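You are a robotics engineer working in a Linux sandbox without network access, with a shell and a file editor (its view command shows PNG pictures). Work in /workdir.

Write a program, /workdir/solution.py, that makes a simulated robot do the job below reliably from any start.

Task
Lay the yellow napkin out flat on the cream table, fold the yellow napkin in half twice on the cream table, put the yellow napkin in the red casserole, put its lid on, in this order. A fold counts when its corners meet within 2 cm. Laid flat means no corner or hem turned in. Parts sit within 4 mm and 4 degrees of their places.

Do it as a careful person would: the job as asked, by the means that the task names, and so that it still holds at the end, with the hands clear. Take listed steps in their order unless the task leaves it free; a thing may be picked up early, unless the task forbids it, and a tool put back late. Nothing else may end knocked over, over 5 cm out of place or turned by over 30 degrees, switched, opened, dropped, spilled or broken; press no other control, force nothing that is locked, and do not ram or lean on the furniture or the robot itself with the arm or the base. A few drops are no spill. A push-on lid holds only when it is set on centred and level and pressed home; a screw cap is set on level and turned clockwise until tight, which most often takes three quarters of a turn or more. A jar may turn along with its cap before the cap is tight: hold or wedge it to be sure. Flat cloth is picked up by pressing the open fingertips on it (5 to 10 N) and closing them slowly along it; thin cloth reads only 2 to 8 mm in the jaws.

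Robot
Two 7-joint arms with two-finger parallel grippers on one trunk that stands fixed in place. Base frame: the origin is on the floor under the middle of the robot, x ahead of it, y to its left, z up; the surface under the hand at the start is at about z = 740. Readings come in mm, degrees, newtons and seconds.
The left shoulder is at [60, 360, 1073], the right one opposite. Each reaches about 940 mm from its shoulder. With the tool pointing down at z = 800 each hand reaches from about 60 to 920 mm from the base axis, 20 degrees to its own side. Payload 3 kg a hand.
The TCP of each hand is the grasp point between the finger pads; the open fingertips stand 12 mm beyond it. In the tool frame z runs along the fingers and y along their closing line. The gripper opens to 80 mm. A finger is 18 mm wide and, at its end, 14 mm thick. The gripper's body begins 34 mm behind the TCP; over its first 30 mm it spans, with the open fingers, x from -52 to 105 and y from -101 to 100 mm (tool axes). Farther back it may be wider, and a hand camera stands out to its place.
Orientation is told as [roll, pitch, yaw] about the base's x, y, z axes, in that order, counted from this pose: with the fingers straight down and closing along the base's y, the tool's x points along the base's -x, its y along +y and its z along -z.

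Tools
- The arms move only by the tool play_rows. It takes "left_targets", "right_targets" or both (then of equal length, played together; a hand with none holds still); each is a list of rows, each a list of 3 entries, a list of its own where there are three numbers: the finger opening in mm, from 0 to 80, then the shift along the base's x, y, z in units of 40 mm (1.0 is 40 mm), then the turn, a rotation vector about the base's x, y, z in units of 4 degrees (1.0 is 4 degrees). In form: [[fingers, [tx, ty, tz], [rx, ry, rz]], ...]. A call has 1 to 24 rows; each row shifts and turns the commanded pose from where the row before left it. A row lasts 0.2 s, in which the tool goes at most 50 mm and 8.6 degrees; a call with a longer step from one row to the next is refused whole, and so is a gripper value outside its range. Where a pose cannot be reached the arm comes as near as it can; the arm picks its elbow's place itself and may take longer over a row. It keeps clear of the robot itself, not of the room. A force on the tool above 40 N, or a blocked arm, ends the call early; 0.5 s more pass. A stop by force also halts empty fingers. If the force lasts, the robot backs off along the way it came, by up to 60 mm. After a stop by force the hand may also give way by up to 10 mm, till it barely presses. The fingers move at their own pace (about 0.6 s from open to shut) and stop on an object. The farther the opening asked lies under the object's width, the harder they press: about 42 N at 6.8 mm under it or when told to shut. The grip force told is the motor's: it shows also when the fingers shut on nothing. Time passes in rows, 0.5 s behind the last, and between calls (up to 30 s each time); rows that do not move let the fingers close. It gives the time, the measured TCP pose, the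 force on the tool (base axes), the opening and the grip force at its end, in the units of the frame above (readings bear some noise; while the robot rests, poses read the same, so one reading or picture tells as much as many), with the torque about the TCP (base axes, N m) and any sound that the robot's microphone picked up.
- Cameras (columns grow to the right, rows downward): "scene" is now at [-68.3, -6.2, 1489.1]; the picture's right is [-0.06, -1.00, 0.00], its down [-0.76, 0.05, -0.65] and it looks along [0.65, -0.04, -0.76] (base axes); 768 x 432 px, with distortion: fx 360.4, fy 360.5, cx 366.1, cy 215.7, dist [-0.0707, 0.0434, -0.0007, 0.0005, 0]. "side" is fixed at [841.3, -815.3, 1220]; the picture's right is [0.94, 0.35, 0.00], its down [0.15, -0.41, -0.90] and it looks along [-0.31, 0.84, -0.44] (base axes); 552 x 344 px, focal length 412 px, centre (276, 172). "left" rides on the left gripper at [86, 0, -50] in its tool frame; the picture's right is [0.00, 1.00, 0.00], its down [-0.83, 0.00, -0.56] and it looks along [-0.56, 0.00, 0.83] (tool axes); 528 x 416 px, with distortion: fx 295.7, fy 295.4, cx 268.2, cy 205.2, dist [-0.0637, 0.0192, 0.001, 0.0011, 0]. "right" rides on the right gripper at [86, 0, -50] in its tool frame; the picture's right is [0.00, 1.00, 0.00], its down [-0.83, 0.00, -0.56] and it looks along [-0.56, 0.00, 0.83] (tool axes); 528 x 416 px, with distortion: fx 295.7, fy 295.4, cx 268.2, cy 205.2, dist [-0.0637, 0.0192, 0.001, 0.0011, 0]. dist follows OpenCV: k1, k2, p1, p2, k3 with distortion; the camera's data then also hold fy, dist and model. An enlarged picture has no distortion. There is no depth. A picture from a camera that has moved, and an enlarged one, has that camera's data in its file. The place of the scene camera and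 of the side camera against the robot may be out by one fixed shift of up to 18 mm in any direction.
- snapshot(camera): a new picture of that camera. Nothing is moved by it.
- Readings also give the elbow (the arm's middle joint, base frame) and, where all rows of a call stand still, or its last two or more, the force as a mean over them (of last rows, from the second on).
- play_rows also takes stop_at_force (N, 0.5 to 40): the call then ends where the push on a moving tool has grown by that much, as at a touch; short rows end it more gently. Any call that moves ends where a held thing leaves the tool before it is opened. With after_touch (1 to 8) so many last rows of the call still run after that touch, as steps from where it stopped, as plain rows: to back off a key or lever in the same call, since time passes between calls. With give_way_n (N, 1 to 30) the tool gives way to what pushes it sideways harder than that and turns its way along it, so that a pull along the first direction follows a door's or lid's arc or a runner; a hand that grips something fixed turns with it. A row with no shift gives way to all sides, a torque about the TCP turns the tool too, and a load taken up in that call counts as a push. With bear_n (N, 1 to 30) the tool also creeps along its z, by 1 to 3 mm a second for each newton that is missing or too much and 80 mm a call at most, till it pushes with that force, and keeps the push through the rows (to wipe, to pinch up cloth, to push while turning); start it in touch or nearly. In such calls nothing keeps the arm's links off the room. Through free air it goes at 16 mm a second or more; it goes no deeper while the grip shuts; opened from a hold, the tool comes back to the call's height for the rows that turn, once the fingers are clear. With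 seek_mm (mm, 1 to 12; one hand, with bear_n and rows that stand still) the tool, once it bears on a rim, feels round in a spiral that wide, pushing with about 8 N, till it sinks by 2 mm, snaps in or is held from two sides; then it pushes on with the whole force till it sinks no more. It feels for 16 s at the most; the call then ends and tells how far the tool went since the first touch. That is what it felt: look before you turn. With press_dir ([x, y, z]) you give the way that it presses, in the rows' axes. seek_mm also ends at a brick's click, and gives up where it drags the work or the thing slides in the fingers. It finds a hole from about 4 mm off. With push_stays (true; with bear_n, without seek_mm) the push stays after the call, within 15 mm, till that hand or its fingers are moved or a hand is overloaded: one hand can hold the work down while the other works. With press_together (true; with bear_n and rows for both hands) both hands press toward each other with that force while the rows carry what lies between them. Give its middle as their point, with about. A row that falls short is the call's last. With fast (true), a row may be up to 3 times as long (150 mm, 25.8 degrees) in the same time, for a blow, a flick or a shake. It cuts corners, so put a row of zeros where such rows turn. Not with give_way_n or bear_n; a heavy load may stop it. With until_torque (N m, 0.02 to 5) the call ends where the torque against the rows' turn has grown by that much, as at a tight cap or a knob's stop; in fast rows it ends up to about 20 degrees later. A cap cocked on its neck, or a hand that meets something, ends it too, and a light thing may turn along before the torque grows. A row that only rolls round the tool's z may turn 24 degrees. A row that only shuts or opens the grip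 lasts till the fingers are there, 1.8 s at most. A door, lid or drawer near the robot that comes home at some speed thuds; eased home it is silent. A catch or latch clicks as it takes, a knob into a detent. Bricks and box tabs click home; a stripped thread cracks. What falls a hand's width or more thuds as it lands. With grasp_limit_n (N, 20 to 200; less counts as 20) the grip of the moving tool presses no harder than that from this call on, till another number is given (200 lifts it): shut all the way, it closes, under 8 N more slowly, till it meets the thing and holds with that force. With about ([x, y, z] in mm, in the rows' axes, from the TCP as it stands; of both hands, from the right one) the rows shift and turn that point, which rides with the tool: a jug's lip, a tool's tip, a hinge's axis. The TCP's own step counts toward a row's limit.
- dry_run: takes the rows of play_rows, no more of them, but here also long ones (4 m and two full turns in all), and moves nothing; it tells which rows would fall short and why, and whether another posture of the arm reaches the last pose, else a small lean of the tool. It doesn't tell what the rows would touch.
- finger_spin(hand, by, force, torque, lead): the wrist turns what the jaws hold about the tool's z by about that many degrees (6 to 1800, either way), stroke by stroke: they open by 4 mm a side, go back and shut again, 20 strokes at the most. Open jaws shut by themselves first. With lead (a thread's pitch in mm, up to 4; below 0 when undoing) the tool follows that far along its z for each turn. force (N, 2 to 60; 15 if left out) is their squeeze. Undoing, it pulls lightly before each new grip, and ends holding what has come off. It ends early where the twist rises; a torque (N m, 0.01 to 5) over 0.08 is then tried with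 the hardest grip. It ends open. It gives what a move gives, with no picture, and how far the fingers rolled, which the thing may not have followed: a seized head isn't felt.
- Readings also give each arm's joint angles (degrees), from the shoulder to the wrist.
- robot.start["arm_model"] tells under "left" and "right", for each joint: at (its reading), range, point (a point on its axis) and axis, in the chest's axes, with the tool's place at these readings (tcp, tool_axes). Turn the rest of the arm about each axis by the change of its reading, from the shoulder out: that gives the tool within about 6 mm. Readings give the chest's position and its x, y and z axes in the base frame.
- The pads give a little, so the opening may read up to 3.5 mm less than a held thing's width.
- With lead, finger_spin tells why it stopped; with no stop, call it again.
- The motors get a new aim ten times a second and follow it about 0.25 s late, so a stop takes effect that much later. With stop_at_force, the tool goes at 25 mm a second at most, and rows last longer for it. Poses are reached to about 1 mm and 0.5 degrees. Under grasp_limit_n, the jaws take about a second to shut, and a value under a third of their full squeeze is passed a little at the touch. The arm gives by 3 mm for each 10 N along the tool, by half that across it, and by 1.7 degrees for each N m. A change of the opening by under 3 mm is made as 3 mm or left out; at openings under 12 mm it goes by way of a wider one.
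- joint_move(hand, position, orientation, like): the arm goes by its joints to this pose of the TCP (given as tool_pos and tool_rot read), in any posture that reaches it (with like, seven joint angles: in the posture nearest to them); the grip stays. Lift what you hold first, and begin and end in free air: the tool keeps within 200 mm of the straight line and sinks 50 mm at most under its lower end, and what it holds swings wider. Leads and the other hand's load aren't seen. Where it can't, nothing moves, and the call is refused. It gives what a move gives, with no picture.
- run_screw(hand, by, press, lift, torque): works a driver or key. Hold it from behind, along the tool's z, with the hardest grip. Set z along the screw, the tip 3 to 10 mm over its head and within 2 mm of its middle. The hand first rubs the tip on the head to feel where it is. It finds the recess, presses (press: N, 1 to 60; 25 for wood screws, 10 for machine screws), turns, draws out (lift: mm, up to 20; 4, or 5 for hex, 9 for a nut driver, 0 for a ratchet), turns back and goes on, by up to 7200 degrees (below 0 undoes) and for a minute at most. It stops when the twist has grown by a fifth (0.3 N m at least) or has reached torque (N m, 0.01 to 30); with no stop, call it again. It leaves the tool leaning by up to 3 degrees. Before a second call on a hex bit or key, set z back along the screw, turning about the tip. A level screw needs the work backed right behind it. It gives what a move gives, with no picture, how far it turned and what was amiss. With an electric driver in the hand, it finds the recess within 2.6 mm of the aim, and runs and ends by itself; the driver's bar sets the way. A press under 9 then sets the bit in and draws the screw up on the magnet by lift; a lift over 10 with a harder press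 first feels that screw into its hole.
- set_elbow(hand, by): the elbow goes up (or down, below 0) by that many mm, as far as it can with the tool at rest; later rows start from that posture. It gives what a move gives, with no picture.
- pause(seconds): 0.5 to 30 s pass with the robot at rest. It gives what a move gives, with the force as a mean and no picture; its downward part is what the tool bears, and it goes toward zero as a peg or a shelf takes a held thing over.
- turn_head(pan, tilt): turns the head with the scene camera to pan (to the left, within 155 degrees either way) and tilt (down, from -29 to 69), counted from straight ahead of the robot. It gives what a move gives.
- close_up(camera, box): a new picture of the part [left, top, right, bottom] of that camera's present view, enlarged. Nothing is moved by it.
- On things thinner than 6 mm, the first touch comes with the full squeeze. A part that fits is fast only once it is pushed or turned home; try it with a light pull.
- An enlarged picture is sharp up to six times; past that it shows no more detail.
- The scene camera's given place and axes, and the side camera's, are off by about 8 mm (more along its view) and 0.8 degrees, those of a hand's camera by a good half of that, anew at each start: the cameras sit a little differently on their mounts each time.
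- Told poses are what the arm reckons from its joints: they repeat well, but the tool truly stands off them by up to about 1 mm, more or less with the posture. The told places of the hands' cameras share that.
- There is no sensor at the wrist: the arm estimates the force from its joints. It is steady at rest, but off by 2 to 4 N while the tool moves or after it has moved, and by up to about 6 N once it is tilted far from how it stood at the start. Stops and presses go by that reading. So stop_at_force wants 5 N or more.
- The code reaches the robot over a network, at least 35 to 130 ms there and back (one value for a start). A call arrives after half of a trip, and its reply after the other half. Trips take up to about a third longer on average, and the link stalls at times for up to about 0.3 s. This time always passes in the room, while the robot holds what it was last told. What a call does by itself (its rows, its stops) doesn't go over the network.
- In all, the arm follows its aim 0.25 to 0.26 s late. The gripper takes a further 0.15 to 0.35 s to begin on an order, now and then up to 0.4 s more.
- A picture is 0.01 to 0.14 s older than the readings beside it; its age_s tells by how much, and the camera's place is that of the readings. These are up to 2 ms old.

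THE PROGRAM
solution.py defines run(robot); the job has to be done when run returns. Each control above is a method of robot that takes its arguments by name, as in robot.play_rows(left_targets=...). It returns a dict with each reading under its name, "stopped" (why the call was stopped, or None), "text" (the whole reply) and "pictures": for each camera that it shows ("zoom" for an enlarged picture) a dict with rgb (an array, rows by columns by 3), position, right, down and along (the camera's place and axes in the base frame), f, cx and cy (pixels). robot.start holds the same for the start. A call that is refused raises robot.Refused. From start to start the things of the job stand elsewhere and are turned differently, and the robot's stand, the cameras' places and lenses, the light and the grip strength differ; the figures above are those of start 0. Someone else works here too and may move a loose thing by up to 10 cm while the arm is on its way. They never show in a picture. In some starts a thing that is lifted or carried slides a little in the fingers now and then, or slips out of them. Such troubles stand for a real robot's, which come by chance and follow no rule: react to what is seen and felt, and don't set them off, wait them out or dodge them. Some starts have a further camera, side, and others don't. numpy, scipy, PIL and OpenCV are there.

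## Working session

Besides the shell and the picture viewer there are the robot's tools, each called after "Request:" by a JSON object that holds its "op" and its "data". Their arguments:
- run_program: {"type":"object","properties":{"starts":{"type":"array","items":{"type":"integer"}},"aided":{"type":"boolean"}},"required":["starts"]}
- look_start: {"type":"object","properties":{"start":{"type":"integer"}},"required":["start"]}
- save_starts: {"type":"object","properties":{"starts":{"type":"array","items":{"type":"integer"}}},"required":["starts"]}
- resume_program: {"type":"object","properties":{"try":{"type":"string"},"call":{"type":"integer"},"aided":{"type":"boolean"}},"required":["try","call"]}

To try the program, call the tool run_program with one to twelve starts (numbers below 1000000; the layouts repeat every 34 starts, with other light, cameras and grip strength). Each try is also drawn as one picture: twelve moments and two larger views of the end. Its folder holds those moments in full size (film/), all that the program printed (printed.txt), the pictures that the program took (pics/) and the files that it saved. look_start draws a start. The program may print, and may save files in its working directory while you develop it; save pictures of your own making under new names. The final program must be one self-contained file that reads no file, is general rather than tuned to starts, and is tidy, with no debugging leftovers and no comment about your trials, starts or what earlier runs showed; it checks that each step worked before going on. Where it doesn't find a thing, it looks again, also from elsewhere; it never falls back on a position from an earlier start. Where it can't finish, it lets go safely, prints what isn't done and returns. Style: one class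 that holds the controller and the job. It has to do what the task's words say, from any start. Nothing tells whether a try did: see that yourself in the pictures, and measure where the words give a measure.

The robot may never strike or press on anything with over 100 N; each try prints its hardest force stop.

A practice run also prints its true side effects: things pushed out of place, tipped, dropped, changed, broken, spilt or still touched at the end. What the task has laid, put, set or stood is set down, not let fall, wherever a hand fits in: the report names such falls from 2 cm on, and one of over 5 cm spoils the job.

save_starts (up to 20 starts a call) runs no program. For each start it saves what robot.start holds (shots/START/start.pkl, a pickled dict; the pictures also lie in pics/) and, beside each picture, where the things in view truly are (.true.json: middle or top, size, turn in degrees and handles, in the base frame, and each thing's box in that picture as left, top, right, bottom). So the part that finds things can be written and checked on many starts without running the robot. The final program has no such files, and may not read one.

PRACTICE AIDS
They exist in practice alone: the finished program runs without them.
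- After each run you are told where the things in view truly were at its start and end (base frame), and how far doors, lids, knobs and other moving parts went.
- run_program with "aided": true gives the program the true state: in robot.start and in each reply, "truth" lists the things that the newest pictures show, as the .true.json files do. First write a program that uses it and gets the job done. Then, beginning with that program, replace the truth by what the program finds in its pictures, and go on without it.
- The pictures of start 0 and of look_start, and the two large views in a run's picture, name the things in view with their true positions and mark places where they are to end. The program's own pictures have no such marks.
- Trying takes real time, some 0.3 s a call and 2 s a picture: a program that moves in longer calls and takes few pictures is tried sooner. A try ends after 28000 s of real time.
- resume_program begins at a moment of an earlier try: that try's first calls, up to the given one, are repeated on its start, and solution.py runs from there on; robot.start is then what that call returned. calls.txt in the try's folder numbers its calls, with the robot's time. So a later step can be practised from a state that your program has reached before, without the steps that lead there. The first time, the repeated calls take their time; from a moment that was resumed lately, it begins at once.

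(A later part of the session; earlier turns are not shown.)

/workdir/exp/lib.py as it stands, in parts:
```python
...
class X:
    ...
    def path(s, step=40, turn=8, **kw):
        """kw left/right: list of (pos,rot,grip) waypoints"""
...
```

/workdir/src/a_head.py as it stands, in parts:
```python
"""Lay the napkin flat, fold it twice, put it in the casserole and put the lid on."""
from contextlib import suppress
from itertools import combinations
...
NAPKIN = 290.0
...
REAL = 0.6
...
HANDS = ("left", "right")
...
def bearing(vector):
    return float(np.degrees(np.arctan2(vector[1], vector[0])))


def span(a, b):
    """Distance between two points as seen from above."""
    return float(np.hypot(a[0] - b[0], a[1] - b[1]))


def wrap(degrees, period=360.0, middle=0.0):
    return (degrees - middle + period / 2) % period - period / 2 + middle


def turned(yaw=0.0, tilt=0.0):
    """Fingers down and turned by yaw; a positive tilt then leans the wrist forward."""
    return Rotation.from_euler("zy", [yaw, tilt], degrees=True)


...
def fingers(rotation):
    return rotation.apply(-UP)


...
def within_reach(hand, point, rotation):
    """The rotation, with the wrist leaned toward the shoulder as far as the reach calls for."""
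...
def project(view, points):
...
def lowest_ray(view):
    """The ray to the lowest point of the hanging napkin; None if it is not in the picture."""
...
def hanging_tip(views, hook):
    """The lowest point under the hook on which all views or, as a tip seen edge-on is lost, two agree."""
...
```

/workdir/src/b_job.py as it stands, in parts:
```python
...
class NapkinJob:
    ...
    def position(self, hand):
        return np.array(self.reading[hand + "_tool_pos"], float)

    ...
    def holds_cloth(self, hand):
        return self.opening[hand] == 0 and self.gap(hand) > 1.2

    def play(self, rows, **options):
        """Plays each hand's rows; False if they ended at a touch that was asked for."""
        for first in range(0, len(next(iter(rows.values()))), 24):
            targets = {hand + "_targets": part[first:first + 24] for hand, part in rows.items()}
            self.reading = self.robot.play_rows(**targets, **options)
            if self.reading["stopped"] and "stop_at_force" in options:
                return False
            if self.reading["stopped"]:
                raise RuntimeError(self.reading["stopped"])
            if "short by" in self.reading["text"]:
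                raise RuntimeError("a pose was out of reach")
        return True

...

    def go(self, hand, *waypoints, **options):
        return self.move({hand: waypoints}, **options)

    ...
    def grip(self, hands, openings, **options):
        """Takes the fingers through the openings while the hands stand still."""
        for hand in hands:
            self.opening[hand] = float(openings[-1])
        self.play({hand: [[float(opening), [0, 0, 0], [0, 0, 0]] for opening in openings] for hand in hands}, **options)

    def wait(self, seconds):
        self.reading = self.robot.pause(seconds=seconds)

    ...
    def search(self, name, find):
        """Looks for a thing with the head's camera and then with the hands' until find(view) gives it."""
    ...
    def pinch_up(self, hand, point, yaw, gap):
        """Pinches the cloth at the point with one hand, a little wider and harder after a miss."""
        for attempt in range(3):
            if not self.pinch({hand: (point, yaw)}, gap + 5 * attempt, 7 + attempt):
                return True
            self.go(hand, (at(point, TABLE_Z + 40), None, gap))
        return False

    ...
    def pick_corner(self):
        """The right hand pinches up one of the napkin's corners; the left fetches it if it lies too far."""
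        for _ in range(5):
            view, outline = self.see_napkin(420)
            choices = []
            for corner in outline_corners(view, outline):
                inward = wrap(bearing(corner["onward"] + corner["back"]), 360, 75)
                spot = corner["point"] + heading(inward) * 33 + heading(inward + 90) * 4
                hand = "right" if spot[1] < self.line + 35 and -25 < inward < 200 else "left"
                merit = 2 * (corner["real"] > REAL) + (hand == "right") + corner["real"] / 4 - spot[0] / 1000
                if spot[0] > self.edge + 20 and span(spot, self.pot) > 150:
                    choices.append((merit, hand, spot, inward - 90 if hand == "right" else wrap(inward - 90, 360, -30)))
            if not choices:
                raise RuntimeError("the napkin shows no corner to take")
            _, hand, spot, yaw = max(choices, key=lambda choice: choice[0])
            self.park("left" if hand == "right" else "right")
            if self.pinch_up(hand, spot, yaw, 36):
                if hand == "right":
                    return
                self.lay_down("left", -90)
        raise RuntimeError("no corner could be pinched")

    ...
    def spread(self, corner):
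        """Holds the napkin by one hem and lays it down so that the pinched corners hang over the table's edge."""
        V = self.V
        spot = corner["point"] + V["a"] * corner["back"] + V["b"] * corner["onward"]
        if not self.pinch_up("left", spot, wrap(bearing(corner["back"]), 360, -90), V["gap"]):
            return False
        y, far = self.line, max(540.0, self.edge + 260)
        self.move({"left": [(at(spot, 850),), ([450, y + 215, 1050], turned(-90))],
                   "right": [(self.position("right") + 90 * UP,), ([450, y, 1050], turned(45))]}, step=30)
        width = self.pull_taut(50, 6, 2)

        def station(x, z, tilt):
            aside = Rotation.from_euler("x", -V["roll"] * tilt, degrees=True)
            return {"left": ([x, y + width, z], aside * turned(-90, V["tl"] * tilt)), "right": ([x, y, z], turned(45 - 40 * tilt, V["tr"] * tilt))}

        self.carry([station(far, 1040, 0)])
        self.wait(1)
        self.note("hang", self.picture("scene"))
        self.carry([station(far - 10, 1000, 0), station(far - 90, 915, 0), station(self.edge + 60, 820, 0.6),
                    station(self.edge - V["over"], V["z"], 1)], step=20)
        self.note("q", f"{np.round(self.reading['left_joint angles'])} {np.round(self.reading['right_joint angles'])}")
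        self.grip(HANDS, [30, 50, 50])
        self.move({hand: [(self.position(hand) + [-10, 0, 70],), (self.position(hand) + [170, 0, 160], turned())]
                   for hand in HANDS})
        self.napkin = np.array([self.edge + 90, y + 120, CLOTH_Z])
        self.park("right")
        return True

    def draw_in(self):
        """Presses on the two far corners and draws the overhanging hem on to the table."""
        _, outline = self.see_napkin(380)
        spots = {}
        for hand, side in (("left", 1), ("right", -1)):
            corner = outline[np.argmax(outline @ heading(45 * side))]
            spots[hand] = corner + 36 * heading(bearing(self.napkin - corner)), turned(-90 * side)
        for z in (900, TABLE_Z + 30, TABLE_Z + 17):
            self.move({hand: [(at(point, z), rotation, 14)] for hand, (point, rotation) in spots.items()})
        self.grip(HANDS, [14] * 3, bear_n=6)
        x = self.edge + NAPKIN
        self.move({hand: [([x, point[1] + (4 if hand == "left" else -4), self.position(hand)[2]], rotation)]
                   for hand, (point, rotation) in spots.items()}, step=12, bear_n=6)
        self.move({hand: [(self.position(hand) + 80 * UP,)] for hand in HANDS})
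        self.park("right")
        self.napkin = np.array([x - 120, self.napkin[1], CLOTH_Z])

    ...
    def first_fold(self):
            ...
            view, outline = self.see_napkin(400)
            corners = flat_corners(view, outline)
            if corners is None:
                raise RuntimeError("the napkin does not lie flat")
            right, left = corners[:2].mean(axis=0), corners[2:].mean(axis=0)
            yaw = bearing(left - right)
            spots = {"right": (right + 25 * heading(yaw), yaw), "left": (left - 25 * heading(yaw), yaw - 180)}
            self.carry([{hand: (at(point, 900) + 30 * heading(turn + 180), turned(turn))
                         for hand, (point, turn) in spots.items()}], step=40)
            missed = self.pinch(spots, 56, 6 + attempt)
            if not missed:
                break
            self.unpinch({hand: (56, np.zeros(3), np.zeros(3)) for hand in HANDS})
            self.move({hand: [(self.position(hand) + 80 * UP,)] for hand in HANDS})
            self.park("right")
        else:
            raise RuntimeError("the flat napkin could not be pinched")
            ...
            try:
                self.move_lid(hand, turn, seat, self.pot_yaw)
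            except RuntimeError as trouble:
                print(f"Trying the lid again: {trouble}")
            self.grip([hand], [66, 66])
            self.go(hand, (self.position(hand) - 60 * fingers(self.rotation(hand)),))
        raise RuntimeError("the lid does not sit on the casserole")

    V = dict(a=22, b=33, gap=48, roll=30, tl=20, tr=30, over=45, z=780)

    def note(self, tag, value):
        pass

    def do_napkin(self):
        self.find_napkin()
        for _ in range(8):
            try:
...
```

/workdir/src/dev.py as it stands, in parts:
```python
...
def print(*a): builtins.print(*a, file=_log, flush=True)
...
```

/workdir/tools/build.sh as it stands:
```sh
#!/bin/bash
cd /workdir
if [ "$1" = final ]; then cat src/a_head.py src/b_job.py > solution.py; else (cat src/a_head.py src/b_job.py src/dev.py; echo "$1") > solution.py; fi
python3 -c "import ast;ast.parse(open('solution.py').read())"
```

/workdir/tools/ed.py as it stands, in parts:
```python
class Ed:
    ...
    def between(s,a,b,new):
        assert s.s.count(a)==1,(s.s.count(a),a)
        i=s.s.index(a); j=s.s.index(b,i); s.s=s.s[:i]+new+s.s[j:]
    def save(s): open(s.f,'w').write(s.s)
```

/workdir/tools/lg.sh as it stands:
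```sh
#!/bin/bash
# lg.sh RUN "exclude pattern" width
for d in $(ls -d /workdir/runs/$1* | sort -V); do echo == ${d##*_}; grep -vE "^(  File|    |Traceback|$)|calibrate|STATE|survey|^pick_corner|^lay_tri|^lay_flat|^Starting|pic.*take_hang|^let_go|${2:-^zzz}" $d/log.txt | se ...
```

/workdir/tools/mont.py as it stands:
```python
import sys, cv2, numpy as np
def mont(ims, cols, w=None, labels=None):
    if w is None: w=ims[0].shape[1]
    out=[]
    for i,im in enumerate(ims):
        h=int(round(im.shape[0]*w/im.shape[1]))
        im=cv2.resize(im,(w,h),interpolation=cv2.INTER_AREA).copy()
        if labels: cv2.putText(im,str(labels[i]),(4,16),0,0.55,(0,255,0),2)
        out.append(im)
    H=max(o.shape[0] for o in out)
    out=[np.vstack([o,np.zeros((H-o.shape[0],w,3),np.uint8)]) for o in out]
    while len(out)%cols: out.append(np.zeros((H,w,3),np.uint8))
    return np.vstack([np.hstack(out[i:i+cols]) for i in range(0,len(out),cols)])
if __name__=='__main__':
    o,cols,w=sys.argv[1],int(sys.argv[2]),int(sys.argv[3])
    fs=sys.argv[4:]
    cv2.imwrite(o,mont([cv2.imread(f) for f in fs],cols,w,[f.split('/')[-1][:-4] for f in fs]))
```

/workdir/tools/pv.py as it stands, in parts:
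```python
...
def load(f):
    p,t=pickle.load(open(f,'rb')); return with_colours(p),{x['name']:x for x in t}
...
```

```bash
cd /workdir; tools/lg.sh 079 | tail -19
```

```text
(490,957,0) 2.3 2.2 [490.6 275.3 957.4] [0.9,2.7,0.2]
  pic 2 call 4 DEV open 0.22 top 959 pair 195 all 347 oc [[517,279,741],[500,273,935],[498,554,931],[536,559,741]]
(450,915,0) 2.3 2.2 [449.7 274.9 914.8] [0.7,2.9,-0.2]
  pic 3 call 6 DEV open 0.33 top 917 pair 169 all 333 oc [[520,278,741],[459,273,892],[457,554,888],[540,559,741]]
(380,867,0.3) 2.3 2.3 [379.6 275.3 867.1] [1.0,2.8,-0.2]
  pic 4 call 8 DEV open 0.56 top 872 pair 176 all 341 oc [[522,276,741],[385,270,844],[386,549,838],[532,560,741]]
STOP 9 116 stopped in row 5 (right hand): the held thing left the tool; the commanded pose is now the measured one
(313.0,820,0.6) 2.3 3.0 [313.1 274.8 819.6] [0.6,3.3,0.5]
  pic 5 call 10 DEV open 0.68 top 826 pair 207 all 354 oc [[501,269,741],[314,267,797],[309,544,785],[511,556,741]]
(263.0,800,0.8) 2.3 3.2 [262.3 275.7 800.5] [0.2,3.5,-1.1]
  pic 6 call 12 DEV open 0.71 top 807 pair 214 all 358 oc [[458,267,741],[259,267,778],[257,540,764],[469,554,741]]
(233.0,788,0.9) 2.4 3.7 [232.5 274.8 787.6] [1.8,5.0,-0.3]
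  pic 7 call 14 DEV open 0.72 top 795 pair 217 all 362 oc [[434,266,741],[228,265,766],[228,539,753],[444,554,741]]
(208.0,780,1) 2.4 4.0 [208.8 275.3 780.7] [-0.4,5.0,-1.1]
  pic 8 call 16 DEV open 0.72 top 787 pair 217 all 362 oc [[412,268,741],[203,265,759],[202,538,744],[418,556,741]]
  pic 9 call 18 DEV open 0.62 top 747 pair 230 all 366 oc [[410,268,741],[238,259,616],[223,545,613],[414,554,741]]
  pic 10 call 20 DEV open 0.58 top 747 pair 218 all 364 oc [[410,268,741],[242,259,616],[239,544,611],[414,554,741]]
  pic 11 call 22 DEV open 0.58 top 747 pair 218 all 364 oc [[410,268,741],[242,259,616],[239,544,611],[414,554,741]]
  pic 12 call 24 DEV open 0.58 top 747 pair 218 all 364 oc [[410,268,741],[242,259,616],[239,544,611],[414,554,741]]
```

```bash
cd /workdir; ST=$(grep STATE runs/077_start111/log.txt | cut -c7-); tools/build.sh "
def DEV(job):
    restore(job, $ST)
    def show(): print([job.reading[k] for k in ('left_tool_pos','left_tool_rot','left_force','left_moment','left_joint angles','right_tool_pos','right_force','right_joint angles')])
    show()
    job.grip(HANDS, [14] * 3, bear_n=6); show()
    for i in range(4):
        with suppress(RuntimeError): job.move({hand: [(job.position(hand)+[12,0,0],)] for hand in HANDS}, step=12, bear_n=6)
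        show()
    job.picture('scene'); job.picture('left')
"
```

```text
(no output)
```

Request:
{"op": "resume_program", "data": {"try": "077_start111", "call": 69, "aided": true}}

```text
start 111: the program ran to its end; ended at 139 s after 7 calls; force stops 1, the hardest at 40 N; side effects: chapati cloth is still touched; picture: runs/080_start111/film.png
truly, at the start (base frame, mm): yellow napkin middle [649.0, -285.0, 746.0], its own corners [[574.0, -272.0, 741.0], [458.0, -346.0, 743.0], [669.0, -223.0, 750.0], [851.0, -260.0, 750.0]], 53% lying open; cream table top [647.0, 345.0, 740.0], turned -90.0 degrees; hot box top [415.0, -20.0, 748.0], turned -90.0 degrees; red casserole lid middle [769.0, 88.0, 763.0], turned 63.0 degrees; red casserole middle [415.0, -20.0, 775.0], turned -90.0 degrees
truly, at the end (base frame, mm): yellow napkin middle [301.0, 413.0, 717.0], its own corners [[426.0, 267.0, 741.0], [233.0, 269.0, 630.0], [232.0, 553.0, 631.0], [433.0, 556.0, 741.0]], 66% lying open; hot box top [415.0, -20.0, 748.0], turned -90.0 degrees; red casserole lid middle [769.0, 88.0, 763.0], turned 63.0 degrees; red casserole middle [415.0, -20.0, 775.0], turned -90.0 degrees
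```

```bash
cd /workdir; tools/lg.sh 080 zzz 250; grep -c . runs/077_start111/calls.txt
```

```text
== start111
[[378.2,521.1,756.3],[0.1,0.0,-89.8],[1.0,-1.1,-0.8],[0.26,0.28,-0.06],[-19.4,19.0,-1.7,159.4,23.4,1.6,-134.2],[372.0,297.4,756.6],[1.1,2.2,-0.1],[51.1,58.7,17.7,77.6,-21.0,46.8,-14.3]]
[[379.1,521.0,753.7],[0.2,0.0,-89.7],[-6.2,-6.2,39.3],[0.0,0.36,-0.1],[-19.9,19.8,-1.2,159.1,23.5,1.1,-134.3],[372.3,297.7,753.4],[1.5,1.6,4.9],[51.2,59.2,17.7,77.2,-21.1,46.7,-14.4]]
STOP 2 137 stopped in row 1 (left hand): the force on the tool passed its limit at 40 N (the readings are from after the stop); the commanded pose is now the mea
[[379.1,520.7,753.9],[0.1,0.0,-89.8],[1.1,-0.6,2.5],[0.26,0.13,0.06],[-19.7,19.7,-1.4,159.1,23.4,1.3,-134.2],[372.1,297.5,753.7],[1.2,1.0,1.6],[51.2,59.2,17.7,77.2,-21.0,46.8,-14.3]]
[[391.0,521.5,753.8],[0.0,-0.1,-89.7],[-0.1,-1.6,3.6],[0.22,0.2,-0.1],[-17.8,20.3,-2.8,157.3,22.7,2.7,-132.9],[384.4,298.4,753.4],[0.8,0.2,4.6],[50.7,60.3,17.6,75.0,-20.8,47.7,-15.6]]
[[402.8,521.3,754.0],[0.1,0.0,-89.8],[-2.0,-0.2,7.0],[0.08,0.06,0.07],[-16.3,20.9,-3.8,155.6,22.1,3.7,-131.7],[396.1,298.2,753.2],[0.2,2.0,5.1],[50.2,61.3,17.6,73.1,-20.6,48.5,-16.7]]
[[414.9,521.7,753.8],[0.0,0.0,-89.8],[-1.5,-1.8,6.2],[0.12,0.08,-0.03],[-14.8,21.6,-4.9,153.7,21.4,5.0,-130.4],[408.9,298.2,753.5],[-0.3,3.1,6.0],[49.8,62.5,17.5,70.7,-20.4,49.6,-17.9]]
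  pic 1 call 6 DEV open 0.66 top 745 pair 227 all 369 oc [[426,267,741],[228,269,631],[236,553,630],[433,556,741]]
  pic 2 call 7 DEV open 0.66 top 745 pair 228 all 368 oc [[426,267,741],[232,269,630],[233,553,631],[433,556,741]]
76
```

```bash
cd /workdir; python3 - <<'E'
import sys; sys.path.insert(0,'tools'); from ed import Ed
e=Ed('src/b_job.py')
e.between("    def play(self, rows","    def go(self",'''    def play(self, poses, **options):
        """Takes each hand through its (point, rotation, opening) poses, one a row; False if it ends
        at a touch that was asked for. It goes on where cloth only shifted in the fingers."""
        while len(next(iter(poses.values()))):
            targets = {}
            for hand, ahead in poses.items():
                behind = [(self.position(hand), self.rotation(hand), None)] + ahead[:23]
                targets[hand + "_targets"] = [
                    [opening, ((point - last) / 40).tolist(), ((rotation * was.inv()).as_rotvec(degrees=True) / 4).tolist()]
                    for (last, was, _), (point, rotation, opening) in zip(behind, ahead)]
            held = [hand for hand in poses if self.holds_cloth(hand)]
            self.reading = self.robot.play_rows(**targets, **options)
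            stop, done = self.reading["stopped"], 24
            if stop and "left the tool" in stop and held and all(map(self.holds_cloth, held)):
                done = int(re.search(r"row (\\d+)", stop)[1])
            elif stop and "stop_at_force" in options:
                return False
            elif stop or "short by" in self.reading["text"]:
                raise RuntimeError(stop or "a pose was out of reach")
            poses = {hand: ahead[done:] for hand, ahead in poses.items()}
        return True

    def move(self, ways, step=38.0, turn=7.0, **options):
        """Takes the hands along their ways together. A waypoint is (point, rotation, opening),
        where None or a missing entry keeps what is."""
        poses = {hand: [] for hand in ways}
        last = {hand: (self.position(hand), self.rotation(hand)) for hand in ways}
        wanted = {hand: self.rotation(hand) for hand in ways}
        for waypoints in zip(*ways.values()):
            legs = {}
            for hand, waypoint in zip(ways, waypoints):
                point, rotation, opening = (tuple(waypoint) + (None, None))[:3]
                point = last[hand][0] if point is None else np.array(point, float)
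                wanted[hand] = wanted[hand] if rotation is None else rotation
                rotation = within_reach(hand, point, wanted[hand])
                self.opening[hand] = self.opening[hand] if opening is None else float(opening)
                legs[hand] = *last[hand], point - last[hand][0], (rotation * last[hand][1].inv()).as_rotvec()
                last[hand] = point, rotation
            count = max(1, *(int(np.ceil(max(np.linalg.norm(shift) / step, np.degrees(np.linalg.norm(spin)) / turn)))
                             for _, _, shift, spin in legs.values()))
            for hand, (point, rotation, shift, spin) in legs.items():
                poses[hand] += [(point + share * shift, Rotation.from_rotvec(share * spin) * rotation, self.opening[hand])
                                for share in np.arange(1, count + 1) / count]
        return self.play(poses, **options)

''')
e.between("        for hand in hands:\n            self.opening[hand] = float(openings[-1])","    def wait(",'''        self.opening.update({hand: float(openings[-1]) for hand in hands})
        self.play({hand: [(self.position(hand), self.rotation(hand), float(opening)) for opening in openings]
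                   for hand in hands}, **options)

''')
e.rep("for hand, (point, turn) in spots.items()}], step=40)","for hand, (point, turn) in spots.items()}], step=38)")
e.rep('''        self.move({hand: [(self.position(hand) + [-10, 0, 70],), (self.position(hand) + [170, 0, 160], turned())]
                   for hand in HANDS})
''','''        self.move({hand: [(self.position(hand) + [-25, 0, 15],), (self.position(hand) + [-10, 0, 70],),
                          (self.position(hand) + [170, 0, 160],)] for hand in HANDS})
''')
e.rep("turned(-90 * side)\n","turned(-90 * side, 5 + 5 * side)\n")
e.rep("over=45, z=780","over=15, z=778")
e.rep("x = self.edge + NAPKIN\n","x = self.edge + NAPKIN + 5\n")
e.save()
e=Ed('src/a_head.py')
e.rep('from contextlib','import re\nfrom contextlib')
e.save()
E
tools/build.sh 'def DEV(job): FLAT(job)'
```

```text
(no output)
```

Request:
{"op": "run_program", "data": {"starts": [107,108,109,110,111,112], "aided": true}}

```text
start 107: the program ran to its end; ended at 149 s after 75 calls; force stops 0; side effects: none; picture: runs/081_start107/film.png
truly, at the start (base frame, mm): yellow napkin middle [658.0, -383.0, 745.0], its own corners [[579.0, -384.0, 741.0], [490.0, -491.0, 742.0], [665.0, -319.0, 743.0], [848.0, -306.0, 751.0]], 54% lying open; cream table top [647.0, 245.0, 740.0], turned -90.0 degrees; hot box top [415.0, -120.0, 748.0], turned -90.0 degrees; red casserole lid middle [789.0, -56.0, 763.0], turned 97.0 degrees; red casserole middle [415.0, -120.0, 775.0], turned -90.0 degrees
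truly, at the end (base frame, mm): yellow napkin middle [421.0, 405.0, 741.0], its own corners [[570.0, 260.0, 741.0], [305.0, 267.0, 767.0], [274.0, 542.0, 741.0], [569.0, 554.0, 741.0]], 99% lying open; cream table top [647.0, 245.0, 740.0], turned -90.0 degrees; hot box top [415.0, -120.0, 748.0], turned -90.0 degrees; red casserole lid middle [789.0, -56.0, 763.0], turned 97.0 degrees

start 108: the program ran to its end; ended at 199 s after 94 calls; force stops 0; side effects: none; picture: runs/081_start108/film.png
truly, at the start (base frame, mm): yellow napkin middle [674.0, -275.0, 746.0], its own corners [[599.0, -276.0, 741.0], [495.0, -367.0, 745.0], [691.0, -210.0, 753.0], [870.0, -220.0, 750.0]], 51% lying open; cream table top [647.0, 345.0, 740.0], turned -90.0 degrees; hot box top [415.0, -20.0, 748.0], turned -90.0 degrees; red casserole lid middle [753.0, 4.0, 763.0], turned -112.0 degrees; red casserole middle [415.0, -20.0, 775.0], turned -90.0 degrees
truly, at the end (base frame, mm): yellow napkin middle [418.0, 405.0, 741.0], its own corners [[570.0, 259.0, 741.0], [285.0, 264.0, 760.0], [270.0, 545.0, 742.0], [569.0, 552.0, 741.0]], 100% lying open; cream table top [647.0, 345.0, 740.0], turned -90.0 degrees; hot box top [415.0, -20.0, 748.0], turned -90.0 degrees; red casserole lid middle [753.0, 4.0, 763.0], turned -112.0 degrees

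start 109: the program ran to its end; ended at 159 s after 75 calls; force stops 0; side effects: none; picture: runs/081_start109/film.png
truly, at the start (base frame, mm): yellow napkin middle [650.0, -396.0, 746.0], its own corners [[585.0, -403.0, 741.0], [476.0, -499.0, 741.0], [655.0, -334.0, 742.0], [842.0, -322.0, 748.0]], 56% lying open; cream table top [647.0, 245.0, 740.0], turned -90.0 degrees; hot box top [415.0, -120.0, 748.0], turned -90.0 degrees; red casserole lid middle [786.0, -94.0, 763.0], turned 161.0 degrees; red casserole middle [415.0, -120.0, 775.0], turned -90.0 degrees
truly, at the end (base frame, mm): yellow napkin middle [419.0, 400.0, 741.0], its own corners [[570.0, 255.0, 741.0], [290.0, 247.0, 741.0], [271.0, 541.0, 741.0], [569.0, 549.0, 741.0]], 99% lying open; cream table top [647.0, 245.0, 740.0], turned -90.0 degrees; hot box top [415.0, -120.0, 748.0], turned -90.0 degrees; red casserole lid middle [786.0, -94.0, 763.0], turned 161.0 degrees

start 110: the program ran to its end; ended at 158 s after 75 calls; force stops 0; side effects: none; picture: runs/081_start110/film.png
truly, at the start (base frame, mm): yellow napkin middle [687.0, -239.0, 746.0], its own corners [[611.0, -233.0, 741.0], [502.0, -316.0, 742.0], [705.0, -179.0, 743.0], [886.0, -194.0, 750.0]], 54% lying open; cream table top [647.0, 395.0, 740.0], turned -90.0 degrees; hot box top [415.0, 30.0, 748.0], turned -90.0 degrees; red casserole lid middle [722.0, 110.0, 763.0], turned -121.0 degrees; red casserole middle [415.0, 30.0, 775.0], turned -90.0 degrees
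truly, at the end (base frame, mm): yellow napkin middle [417.0, 383.0, 741.0], its own corners [[570.0, 239.0, 741.0], [278.0, 232.0, 741.0], [271.0, 521.0, 746.0], [569.0, 530.0, 743.0]], 100% lying open; cream table top [647.0, 395.0, 740.0], turned -90.0 degrees; hot box top [415.0, 30.0, 748.0], turned -90.0 degrees; red casserole lid middle [722.0, 110.0, 763.0], turned -121.0 degrees

start 111: the program ran to its end; ended at 156 s after 76 calls; force stops 0; side effects: none; picture: runs/081_start111/film.png
truly, at the start (base frame, mm): yellow napkin middle [649.0, -285.0, 746.0], its own corners [[574.0, -272.0, 741.0], [458.0, -346.0, 743.0], [669.0, -223.0, 750.0], [851.0, -260.0, 750.0]], 53% lying open; cream table top [647.0, 345.0, 740.0], turned -90.0 degrees; hot box top [415.0, -20.0, 748.0], turned -90.0 degrees; red casserole lid middle [769.0, 88.0, 763.0], turned 63.0 degrees; red casserole middle [415.0, -20.0, 775.0], turned -90.0 degrees
truly, at the end (base frame, mm): yellow napkin middle [417.0, 396.0, 741.0], its own corners [[570.0, 254.0, 741.0], [281.0, 243.0, 748.0], [269.0, 537.0, 743.0], [568.0, 544.0, 741.0]], 100% lying open; cream table top [647.0, 345.0, 740.0], turned -90.0 degrees; hot box top [415.0, -20.0, 748.0], turned -90.0 degrees; red casserole lid middle [769.0, 88.0, 763.0], turned 63.0 degrees

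start 112: the program ran to its end; ended at 155 s after 77 calls; force stops 0; side effects: none; picture: runs/081_start112/film.png
truly, at the start (base frame, mm): yellow napkin middle [690.0, -265.0, 746.0], its own corners [[619.0, -248.0, 741.0], [498.0, -324.0, 742.0], [717.0, -207.0, 743.0], [893.0, -240.0, 749.0]], 55% lying open; cream table top [647.0, 345.0, 740.0], turned -90.0 degrees; hot box top [415.0, -20.0, 748.0], turned -90.0 degrees; red casserole lid middle [713.0, 100.0, 763.0], turned 30.0 degrees; red casserole middle [415.0, -20.0, 775.0], turned -90.0 degrees
truly, at the end (base frame, mm): yellow napkin middle [419.0, 415.0, 741.0], its own corners [[570.0, 272.0, 741.0], [282.0, 268.0, 741.0], [271.0, 554.0, 741.0], [569.0, 564.0, 741.0]], 100% lying open; cream table top [647.0, 345.0, 740.0], turned -90.0 degrees; hot box top [415.0, -20.0, 748.0], turned -90.0 degrees; red casserole lid middle [713.0, 100.0, 763.0], turned 30.0 degrees
```

```bash
cd /workdir; tools/lg.sh 081 "pic.*pick_c|^pinch.*\[\]|take_hang|pull_t|pic.*lay_t|pic.*spread|^spread|note q|^draw" 170; python3 tools/pv.py 6 190 $(ls runs/081_*/v*FLAT*.pkl | sort | head -16)
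```

```text
== start107
  pic 18 call 66 draw_in open 0.66 top 757 pair 224 all 362 oc [[438,262,741],[235,254,678],[239,529,631],[433,551,741]]
  pic 19 call 75 FLAT open 0.99 top 767 pair 294 all 409 oc [[570,260,741],[305,267,767],[274,542,741],[569,554,741]]
RESULT False 19 [0.38,0.96,0.96,0.95]
== start108
  pic 22 call 85 draw_in open 0.68 top 747 pair 237 all 367 oc [[431,258,741],[235,268,638],[228,549,647],[446,546,741]]
  pic 23 call 94 FLAT open 1.0 top 760 pair 293 all 414 oc [[570,259,741],[285,264,760],[270,545,742],[569,552,741]]
RESULT True 23 [0.81,0.86,0.92,0.95]
== start109
  pic 18 call 66 draw_in open 0.7 top 757 pair 236 all 376 oc [[445,253,741],[228,251,667],[233,534,651],[451,545,741]]
  pic 19 call 75 FLAT open 0.99 top 757 pair 295 all 414 oc [[570,255,741],[290,247,741],[271,541,741],[569,549,741]]
RESULT False 19 [0.51,0.95,0.93,0.96]
== start110
  pic 18 call 66 draw_in open 0.64 top 747 pair 235 all 363 oc [[418,239,741],[228,253,629],[228,525,642],[441,525,742]]
  pic 19 call 75 FLAT open 1.0 top 746 pair 291 all 417 oc [[570,239,741],[278,232,741],[271,521,746],[569,530,743]]
RESULT True 19 [0.92,0.86,0.92,0.94]
== start111
STOP 44 73 stopped in row 1 (left hand): the held thing left the tool; the commanded pose is now the measured one
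  pic 18 call 67 draw_in open 0.69 top 747 pair 235 all 366 oc [[430,251,741],[239,261,639],[235,547,649],[451,538,741]]
  pic 19 call 76 FLAT open 1.0 top 750 pair 294 all 416 oc [[570,254,741],[281,243,748],[269,537,743],[568,544,741]]
RESULT True 19 [0.93,0.83,0.93,0.95]
== start112
  pic 19 call 68 draw_in open 0.67 top 747 pair 225 all 361 oc [[430,272,741],[245,269,637],[239,547,632],[435,558,741]]
  pic 20 call 77 FLAT open 1.0 top 750 pair 292 all 412 oc [[570,272,741],[282,268,741],[271,554,741],[569,564,741]]
RESULT True 20 [0.61,0.93,0.95,0.92]
```

View /workdir/view/m0.png

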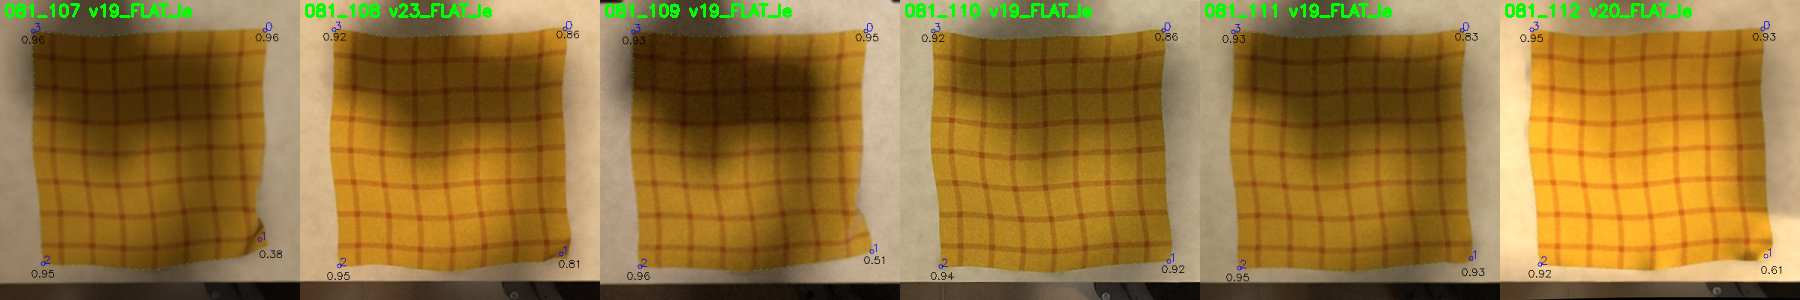

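```bash
cd /workdir; ST=$(grep STATE runs/081_start107/log.txt | cut -c7-); tools/build.sh "
def DEV(job):
    restore(job, $ST)
    job.napkin=np.array([420,400,742.])
    job.park('left')
    c=np.array([278,255,742.])
    for k in range(2):
        job.go('right',(at(c+70*heading(45),860),turned(-45),10),(at(c+70*heading(45),770),),(at(c+70*heading(45),757),))
        job.grip(['right'],[10]*3,bear_n=2+k)
        job.go('right',(at(c+10*heading(45),job.position('right')[2]),),step=8,bear_n=2+k)
        job.picture('scene')
        job.grip(['right'],[10]*8,bear_n=8)
        job.go('right',(job.position('right')+80*UP,)); job.picture('scene')
    job.see_napkin(400)
"
```

```text
(no output)
```

Request:
{"op": "resume_program", "data": {"try": "081_start107", "call": 75, "aided": true}}

```text
start 107: the program ran to its end; ended at 183 s after 21 calls; force stops 0; side effects: none; picture: runs/082_start107/film.png
truly, at the start (base frame, mm): yellow napkin middle [658.0, -383.0, 745.0], its own corners [[579.0, -384.0, 741.0], [490.0, -491.0, 742.0], [665.0, -319.0, 743.0], [848.0, -306.0, 751.0]], 54% lying open; cream table top [647.0, 245.0, 740.0], turned -90.0 degrees; hot box top [415.0, -120.0, 748.0], turned -90.0 degrees; red casserole lid middle [789.0, -56.0, 763.0], turned 97.0 degrees; red casserole middle [415.0, -120.0, 775.0], turned -90.0 degrees
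truly, at the end (base frame, mm): yellow napkin middle [378.0, 357.0, 740.0], its own corners [[527.0, 213.0, 741.0], [241.0, 208.0, 737.0], [236.0, 499.0, 737.0], [530.0, 503.0, 741.0]], 100% lying open; cream table top [647.0, 245.0, 740.0], turned -90.0 degrees; hot box top [415.0, -120.0, 748.0], turned -90.0 degrees; red casserole lid middle [789.0, -56.0, 763.0], turned 97.0 degrees
```

```bash
cd /workdir; tools/lg.sh 082; python3 - <<'E'
import sys; sys.path.insert(0,'tools'); from ed import Ed
e=Ed('src/b_job.py')
e.between('''                inward = wrap(bearing(corner["onward"] + corner["back"]), 360, 75)''','''            if not choices:''','''                for along, across in (("back", "onward"), ("onward", "back")):
                    spot = corner["point"] + 22 * corner[along] + 33 * corner[across]
                    hand = "right" if spot[1] < self.line + 35 else "left"
                    yaw = wrap(bearing(corner[along]), 180, 0 if hand == "right" else -30)
                    merit = 2 * (corner["real"] > REAL) + (hand == "right") + corner["real"] / 4 - spot[0] / 1000
                    merit += corner[along][1] / 20
                    if spot[0] > self.edge + 20 and span(spot, self.pot) > 150:
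                        choices.append((merit, hand, spot, yaw))
''')
e.rep("self.pinch_up(hand, spot, yaw, 36)","self.pinch_up(hand, spot, yaw, 48)")
e.rep('''([450, y, 1050], turned(45))]}, step=30)''','''([450, y, 1050], turned(45))]}, step=30)''')
e.save()
E
tools/build.sh 'def DEV(job): FLAT(job)'
```

```text
== start107
  pic 1 call 7 DEV open 0.99 top 758 pair 292 all 407 oc [[537,223,741],[266,225,743],[251,513,741],[544,515,741]]
  pic 2 call 10 DEV open 1.0 top 752 pair 291 all 412 oc [[538,223,741],[253,219,741],[247,510,741],[541,513,741]]
  pic 3 call 14 DEV open 1.0 top 751 pair 290 all 412 oc [[527,213,741],[242,209,737],[236,499,737],[530,503,741]]
  pic 4 call 17 DEV open 1.0 top 750 pair 291 all 413 oc [[527,213,741],[241,208,737],[236,499,737],[530,503,741]]
  pic 5 call 21 DEV open 1.0 top 750 pair 291 all 413 oc [[527,213,741],[241,208,737],[236,499,737],[530,503,741]]
```

Request:
{"op": "run_program", "data": {"starts": [107,108,109,110,111,112], "aided": true}}

```text
start 107: the program ran to its end; ended at 185 s after 98 calls; force stops 0; side effects: none; picture: runs/083_start107/film.png
truly, at the start (base frame, mm): yellow napkin middle [658.0, -383.0, 745.0], its own corners [[579.0, -384.0, 741.0], [490.0, -491.0, 742.0], [665.0, -319.0, 743.0], [848.0, -306.0, 751.0]], 54% lying open; cream table top [647.0, 245.0, 740.0], turned -90.0 degrees; hot box top [415.0, -120.0, 748.0], turned -90.0 degrees; red casserole lid middle [789.0, -56.0, 763.0], turned 97.0 degrees; red casserole middle [415.0, -120.0, 775.0], turned -90.0 degrees
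truly, at the end (base frame, mm): yellow napkin middle [425.0, 399.0, 741.0], its own corners [[270.0, 546.0, 742.0], [274.0, 257.0, 741.0], [572.0, 255.0, 741.0], [567.0, 554.0, 741.0]], 100% lying open; cream table top [647.0, 245.0, 740.0], turned -90.0 degrees; hot box top [415.0, -120.0, 748.0], turned -90.0 degrees; red casserole lid middle [789.0, -56.0, 763.0], turned 97.0 degrees

start 108: the program ran to its end; ended at 200 s after 110 calls; force stops 0; side effects: none; picture: runs/083_start108/film.png
truly, at the start (base frame, mm): yellow napkin middle [674.0, -275.0, 746.0], its own corners [[599.0, -276.0, 741.0], [495.0, -367.0, 745.0], [691.0, -210.0, 753.0], [870.0, -220.0, 750.0]], 51% lying open; cream table top [647.0, 345.0, 740.0], turned -90.0 degrees; hot box top [415.0, -20.0, 748.0], turned -90.0 degrees; red casserole lid middle [753.0, 4.0, 763.0], turned -112.0 degrees; red casserole middle [415.0, -20.0, 775.0], turned -90.0 degrees
truly, at the end (base frame, mm): yellow napkin middle [371.0, 438.0, 745.0], its own corners [[479.0, 482.0, 741.0], [330.0, 287.0, 779.0], [509.0, 426.0, 741.0], [301.0, 633.0, 743.0]], 52% lying open; cream table top [647.0, 345.0, 740.0], turned -90.0 degrees; hot box top [415.0, -20.0, 748.0], turned -90.0 degrees; red casserole lid middle [753.0, 4.0, 763.0], turned -112.0 degrees

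start 109: the program ran to its end; ended at 156 s after 76 calls; force stops 0; side effects: none; picture: runs/083_start109/film.png
truly, at the start (base frame, mm): yellow napkin middle [650.0, -396.0, 746.0], its own corners [[585.0, -403.0, 741.0], [476.0, -499.0, 741.0], [655.0, -334.0, 742.0], [842.0, -322.0, 748.0]], 56% lying open; cream table top [647.0, 245.0, 740.0], turned -90.0 degrees; hot box top [415.0, -120.0, 748.0], turned -90.0 degrees; red casserole lid middle [786.0, -94.0, 763.0], turned 161.0 degrees; red casserole middle [415.0, -120.0, 775.0], turned -90.0 degrees
truly, at the end (base frame, mm): yellow napkin middle [431.0, 416.0, 741.0], its own corners [[282.0, 557.0, 741.0], [281.0, 275.0, 741.0], [575.0, 278.0, 747.0], [573.0, 572.0, 741.0]], 99% lying open; cream table top [647.0, 245.0, 740.0], turned -90.0 degrees; hot box top [415.0, -120.0, 748.0], turned -90.0 degrees; red casserole lid middle [786.0, -94.0, 763.0], turned 161.0 degrees

start 110: the program ran to its end; ended at 151 s after 76 calls; force stops 0; side effects: none; picture: runs/083_start110/film.png
truly, at the start (base frame, mm): yellow napkin middle [687.0, -239.0, 746.0], its own corners [[611.0, -233.0, 741.0], [502.0, -316.0, 742.0], [705.0, -179.0, 743.0], [886.0, -194.0, 750.0]], 54% lying open; cream table top [647.0, 395.0, 740.0], turned -90.0 degrees; hot box top [415.0, 30.0, 748.0], turned -90.0 degrees; red casserole lid middle [722.0, 110.0, 763.0], turned -121.0 degrees; red casserole middle [415.0, 30.0, 775.0], turned -90.0 degrees
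truly, at the end (base frame, mm): yellow napkin middle [422.0, 400.0, 741.0], its own corners [[572.0, 247.0, 741.0], [278.0, 256.0, 751.0], [275.0, 545.0, 741.0], [573.0, 546.0, 742.0]], 100% lying open; cream table top [647.0, 395.0, 740.0], turned -90.0 degrees; hot box top [415.0, 30.0, 748.0], turned -90.0 degrees; red casserole lid middle [722.0, 110.0, 763.0], turned -121.0 degrees

start 111: the program ran to its end; ended at 154 s after 75 calls; force stops 0; side effects: none; picture: runs/083_start111/film.png
truly, at the start (base frame, mm): yellow napkin middle [649.0, -285.0, 746.0], its own corners [[574.0, -272.0, 741.0], [458.0, -346.0, 743.0], [669.0, -223.0, 750.0], [851.0, -260.0, 750.0]], 53% lying open; cream table top [647.0, 345.0, 740.0], turned -90.0 degrees; hot box top [415.0, -20.0, 748.0], turned -90.0 degrees; red casserole lid middle [769.0, 88.0, 763.0], turned 63.0 degrees; red casserole middle [415.0, -20.0, 775.0], turned -90.0 degrees
truly, at the end (base frame, mm): yellow napkin middle [426.0, 405.0, 741.0], its own corners [[273.0, 548.0, 741.0], [276.0, 257.0, 745.0], [572.0, 267.0, 741.0], [567.0, 562.0, 741.0]], 100% lying open; cream table top [647.0, 345.0, 740.0], turned -90.0 degrees; hot box top [415.0, -20.0, 748.0], turned -90.0 degrees; red casserole lid middle [769.0, 88.0, 763.0], turned 63.0 degrees

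start 112: the program ran to its end; ended at 161 s after 78 calls; force stops 0; side effects: none; picture: runs/083_start112/film.png
truly, at the start (base frame, mm): yellow napkin middle [690.0, -265.0, 746.0], its own corners [[619.0, -248.0, 741.0], [498.0, -324.0, 742.0], [717.0, -207.0, 743.0], [893.0, -240.0, 749.0]], 55% lying open; cream table top [647.0, 345.0, 740.0], turned -90.0 degrees; hot box top [415.0, -20.0, 748.0], turned -90.0 degrees; red casserole lid middle [713.0, 100.0, 763.0], turned 30.0 degrees; red casserole middle [415.0, -20.0, 775.0], turned -90.0 degrees
truly, at the end (base frame, mm): yellow napkin middle [429.0, 415.0, 741.0], its own corners [[276.0, 553.0, 741.0], [277.0, 268.0, 742.0], [574.0, 279.0, 741.0], [567.0, 572.0, 746.0]], 100% lying open; cream table top [647.0, 345.0, 740.0], turned -90.0 degrees; hot box top [415.0, -20.0, 748.0], turned -90.0 degrees; red casserole lid middle [713.0, 100.0, 763.0], turned 30.0 degrees
```

```bash
cd /workdir; tools/lg.sh 083 "pic.*pick_c|pull_t|pic.*draw|pic.*spread|^spread|note q|^draw" 100; python3 tools/pv.py 6 190 $(ls runs/083_*/v*FLAT*.pkl | sort | head -16)
```

```text
== start107
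pinch 32 53 [] gaps 79.9 2.0
take_hanging_tip 67 101 370.1 gaps 1.6 2.0 q [34,22,0,122,113,62,-147] [-1,2,36,81,-1,98,64]
  pic 22 call 72 lay_triangle open 0.57 top 777 pair 226 all 346 oc [[537,433,741],[340,290,745],[39
pinch 77 133 [] gaps 2.3 2.0
  pic 25 call 98 FLAT open 1.0 top 747 pair 298 all 419 oc [[270,546,742],[274,257,741],[572,255,741
RESULT True 25 [0.84,0.96,0.95,0.63]
== start108
pinch 32 58 [] gaps 80.0 3.8
take_hanging_tip 45 78 365.8 gaps 1.8 3.8 q [34,16,0,131,114,63,-149] [2,2,32,81,-1,98,34]
  pic 16 call 50 lay_triangle open 0.51 top 770 pair 239 all 344 oc [[489,477,741],[314,289,741],[51
take_hanging_tip 80 134 374.6 gaps 1.8 3.8 q [29,16,-2,133,108,68,-150] [14,2,20,81,0,97,63]
  pic 26 call 85 lay_triangle open 0.5 top 768 pair 240 all 345 oc [[486,480,741],[314,288,741],[509
take_hanging_tip 99 172 372.6 gaps 1.8 3.6 q [33,15,-4,134,111,68,-150] [24,2,9,81,0,97,33]
  pic 30 call 104 lay_triangle open 0.51 top 770 pair 240 all 346 oc [[479,482,741],[313,287,741],[5
FAIL lay_flat 104 187 RuntimeError('no second corner came free')
== start109
pinch 32 50 [] gaps 80.0 2.0
take_hanging_tip 45 72 385.5 gaps 1.6 2.0 q [26,25,-4,120,104,70,-145] [15,2,18,81,-1,98,33]
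  pic 16 call 50 lay_triangle open 0.51 top 771 pair 236 all 340 oc [[529,450,741],[330,288,751],[47
pinch 55 106 [] gaps 2.4 1.9
  pic 19 call 76 FLAT open 0.99 top 749 pair 294 all 417 oc [[282,557,741],[281,275,741],[575,278,74
RESULT True 19 [0.95,0.96,0.91,0.94]
== start110
pinch 32 54 [] gaps 80.0 2.3
take_hanging_tip 44 73 352.1 gaps 2.3 2.3 q [36,16,-4,128,112,64,-146] [8,2,25,81,-1,97,34]
  pic 16 call 49 lay_triangle open 0.49 top 770 pair 250 all 362 oc [[520,449,741],[335,278,755],[49
STOP 53 101 stopped in row 6 (left hand): the held thing left the tool; the commanded pose is now th
pinch 55 104 [] gaps 2.0 2.0
  pic 19 call 76 FLAT open 1.0 top 751 pair 298 all 421 oc [[572,247,741],[278,256,751],[275,545,741
RESULT False 19 [0.91,0.61,0.93,0.94]
== start111
pinch 32 54 [] gaps 80.0 2.3
take_hanging_tip 44 72 371.3 gaps 1.8 2.3 q [31,24,-7,120,105,70,-143] [7,2,27,81,-1,98,34]
  pic 16 call 49 lay_triangle open 0.55 top 771 pair 207 all 355 oc [[513,445,741],[347,289,753],[43
pinch 54 103 [] gaps 2.3 2.2
  pic 19 call 75 FLAT open 1.0 top 746 pair 295 all 422 oc [[273,548,741],[276,257,745],[572,267,741
RESULT True 19 [0.94,0.95,0.91,0.84]
== start112
pinch 34 56 [] gaps 80.0 2.0
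take_hanging_tip 47 76 379.7 gaps 1.7 2.0 q [34,24,0,120,113,62,-147] [5,2,29,81,-1,97,34]
  pic 17 call 52 lay_triangle open 0.54 top 772 pair 243 all 362 oc [[533,447,741],[323,280,751],[41
pinch 57 109 [] gaps 2.4 2.0
  pic 20 call 78 FLAT open 1.0 top 749 pair 293 all 420 oc [[276,553,741],[277,268,742],[574,279,741
RESULT True 20 [0.94,0.95,0.89,0.94]
```

View /workdir/view/m0.png

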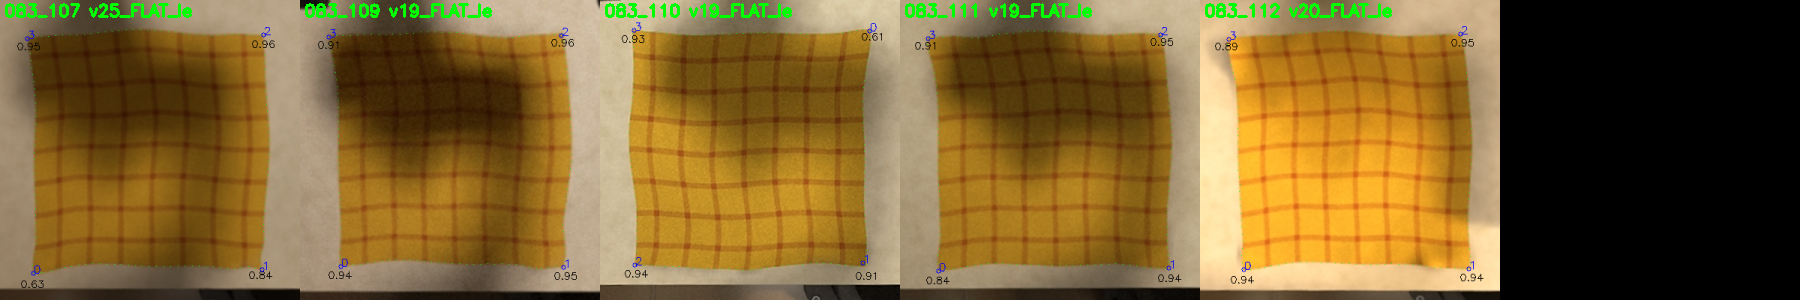

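```bash
cd /workdir; python3 tools/pv.py 6 230 runs/083_start108/v16* runs/083_start107/v22* runs/083_start109/v16* runs/083_start110/v16* runs/083_start111/v16* runs/083_start112/v17* runs/081_start108/v16* runs/073_start107/v22* runs/073_start110/v22* runs/073_start111/v{28,47}* runs/073_start112/v41*; cp view/m0.png view/m1.png
cat > tools/tips.py <<'E'
import sys; dirs=sys.argv[1:]; exec(open('/workdir/tools/pv.py').read().split("if __name__")[0])
hook=np.array([520,-60,1310.]); ims=[]; lab=[]
for d in dirs:
    fs=sorted(glob.glob(d+'/v*take_hanging*.pkl'))
    for i in range(0,len(fs),3):
        L=[load(f) for f in fs[i:i+3]]; tip=hanging_tip([v for v,t in L],hook)
        oc=np.array(L[-1][1]['yellow napkin']['own_corners']); low=oc[oc[:,2].argmin()]
        nxt=i+3<len(fs) and int(fs[i+3].split('/')[-1][1:3])==int(fs[i+2].split('/')[-1][1:3])+1
        err=None if tip is None else tip-low
        if nxt or err is None or np.abs(err).max()>10:
            print(d[-12:],fs[i][-32:-28],'err',err,'retry' if nxt else '',low)
            if len(ims)<18:
              for v,t in L:
                im=np.ascontiguousarray(v['rgb'][...,::-1]); r=lowest_ray(v)
                if r is not None: p=project(v,v['eye']+200*r); cv2.circle(im,(int(p[0]),int(p[1])),7,(0,0,255),2)
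                p=project(v,low); cv2.circle(im,(int(p[0]),int(p[1])),4,(255,0,0),2); ims.append(im[20:380,80:450]); lab.append(d[-3:]+fs[i][-32:-28])
if ims: cv2.imwrite('/workdir/view/m0.png',mont(ims,9,200,lab))
E
python3 tools/tips.py runs/083_* runs/074_start107 runs/073_start107 runs/073_start111
```

```text
083_start107 07/v err [0.1 5.1 2.5] retry [ 540. -112.  937.]
083_start107 07/v err [-3.  16.8  1.9] retry [ 541. -111.  937.]
083_start107 07/v err [-2.2 10.6  5.7]  [ 511. -112.  937.]
083_start108 08/v err None retry [480. -48. 935.]
083_start108 08/v err None retry [480. -47. 936.]
083_start110 10/v err [ 9.3 21.1 31.8]  [486. -92. 927.]
083_start111 11/v err [-1.4 -2.8 18.5]  [565. -31. 924.]
074_start107 07/v err None retry [542. -54. 925.]
074_start107 07/v err None retry [542. -53. 924.]
074_start107 07/v err None retry [542. -66. 924.]
073_start107 07/v err None retry [517. -14. 940.]
073_start107 07/v err None retry [519. -16. 940.]
073_start107 07/v err [1.9 0.6 2.3] retry [551. -50. 939.]
073_start111 11/v err [-6.2 18.4 -0.8]  [540.  -2. 924.]
073_start111 11/v err [ 2.  13.5 28.1]  [507.  -8. 920.]
073_start111 11/v err None retry [482. -20. 964.]
073_start111 11/v err None retry [481. -20. 964.]
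073_start111 11/v err [ 12.6 -18.9   4.3] retry [586. -41. 953.]
073_start111 11/v err [ 1.3 11.7  0.7]  [579. -28. 946.]
```

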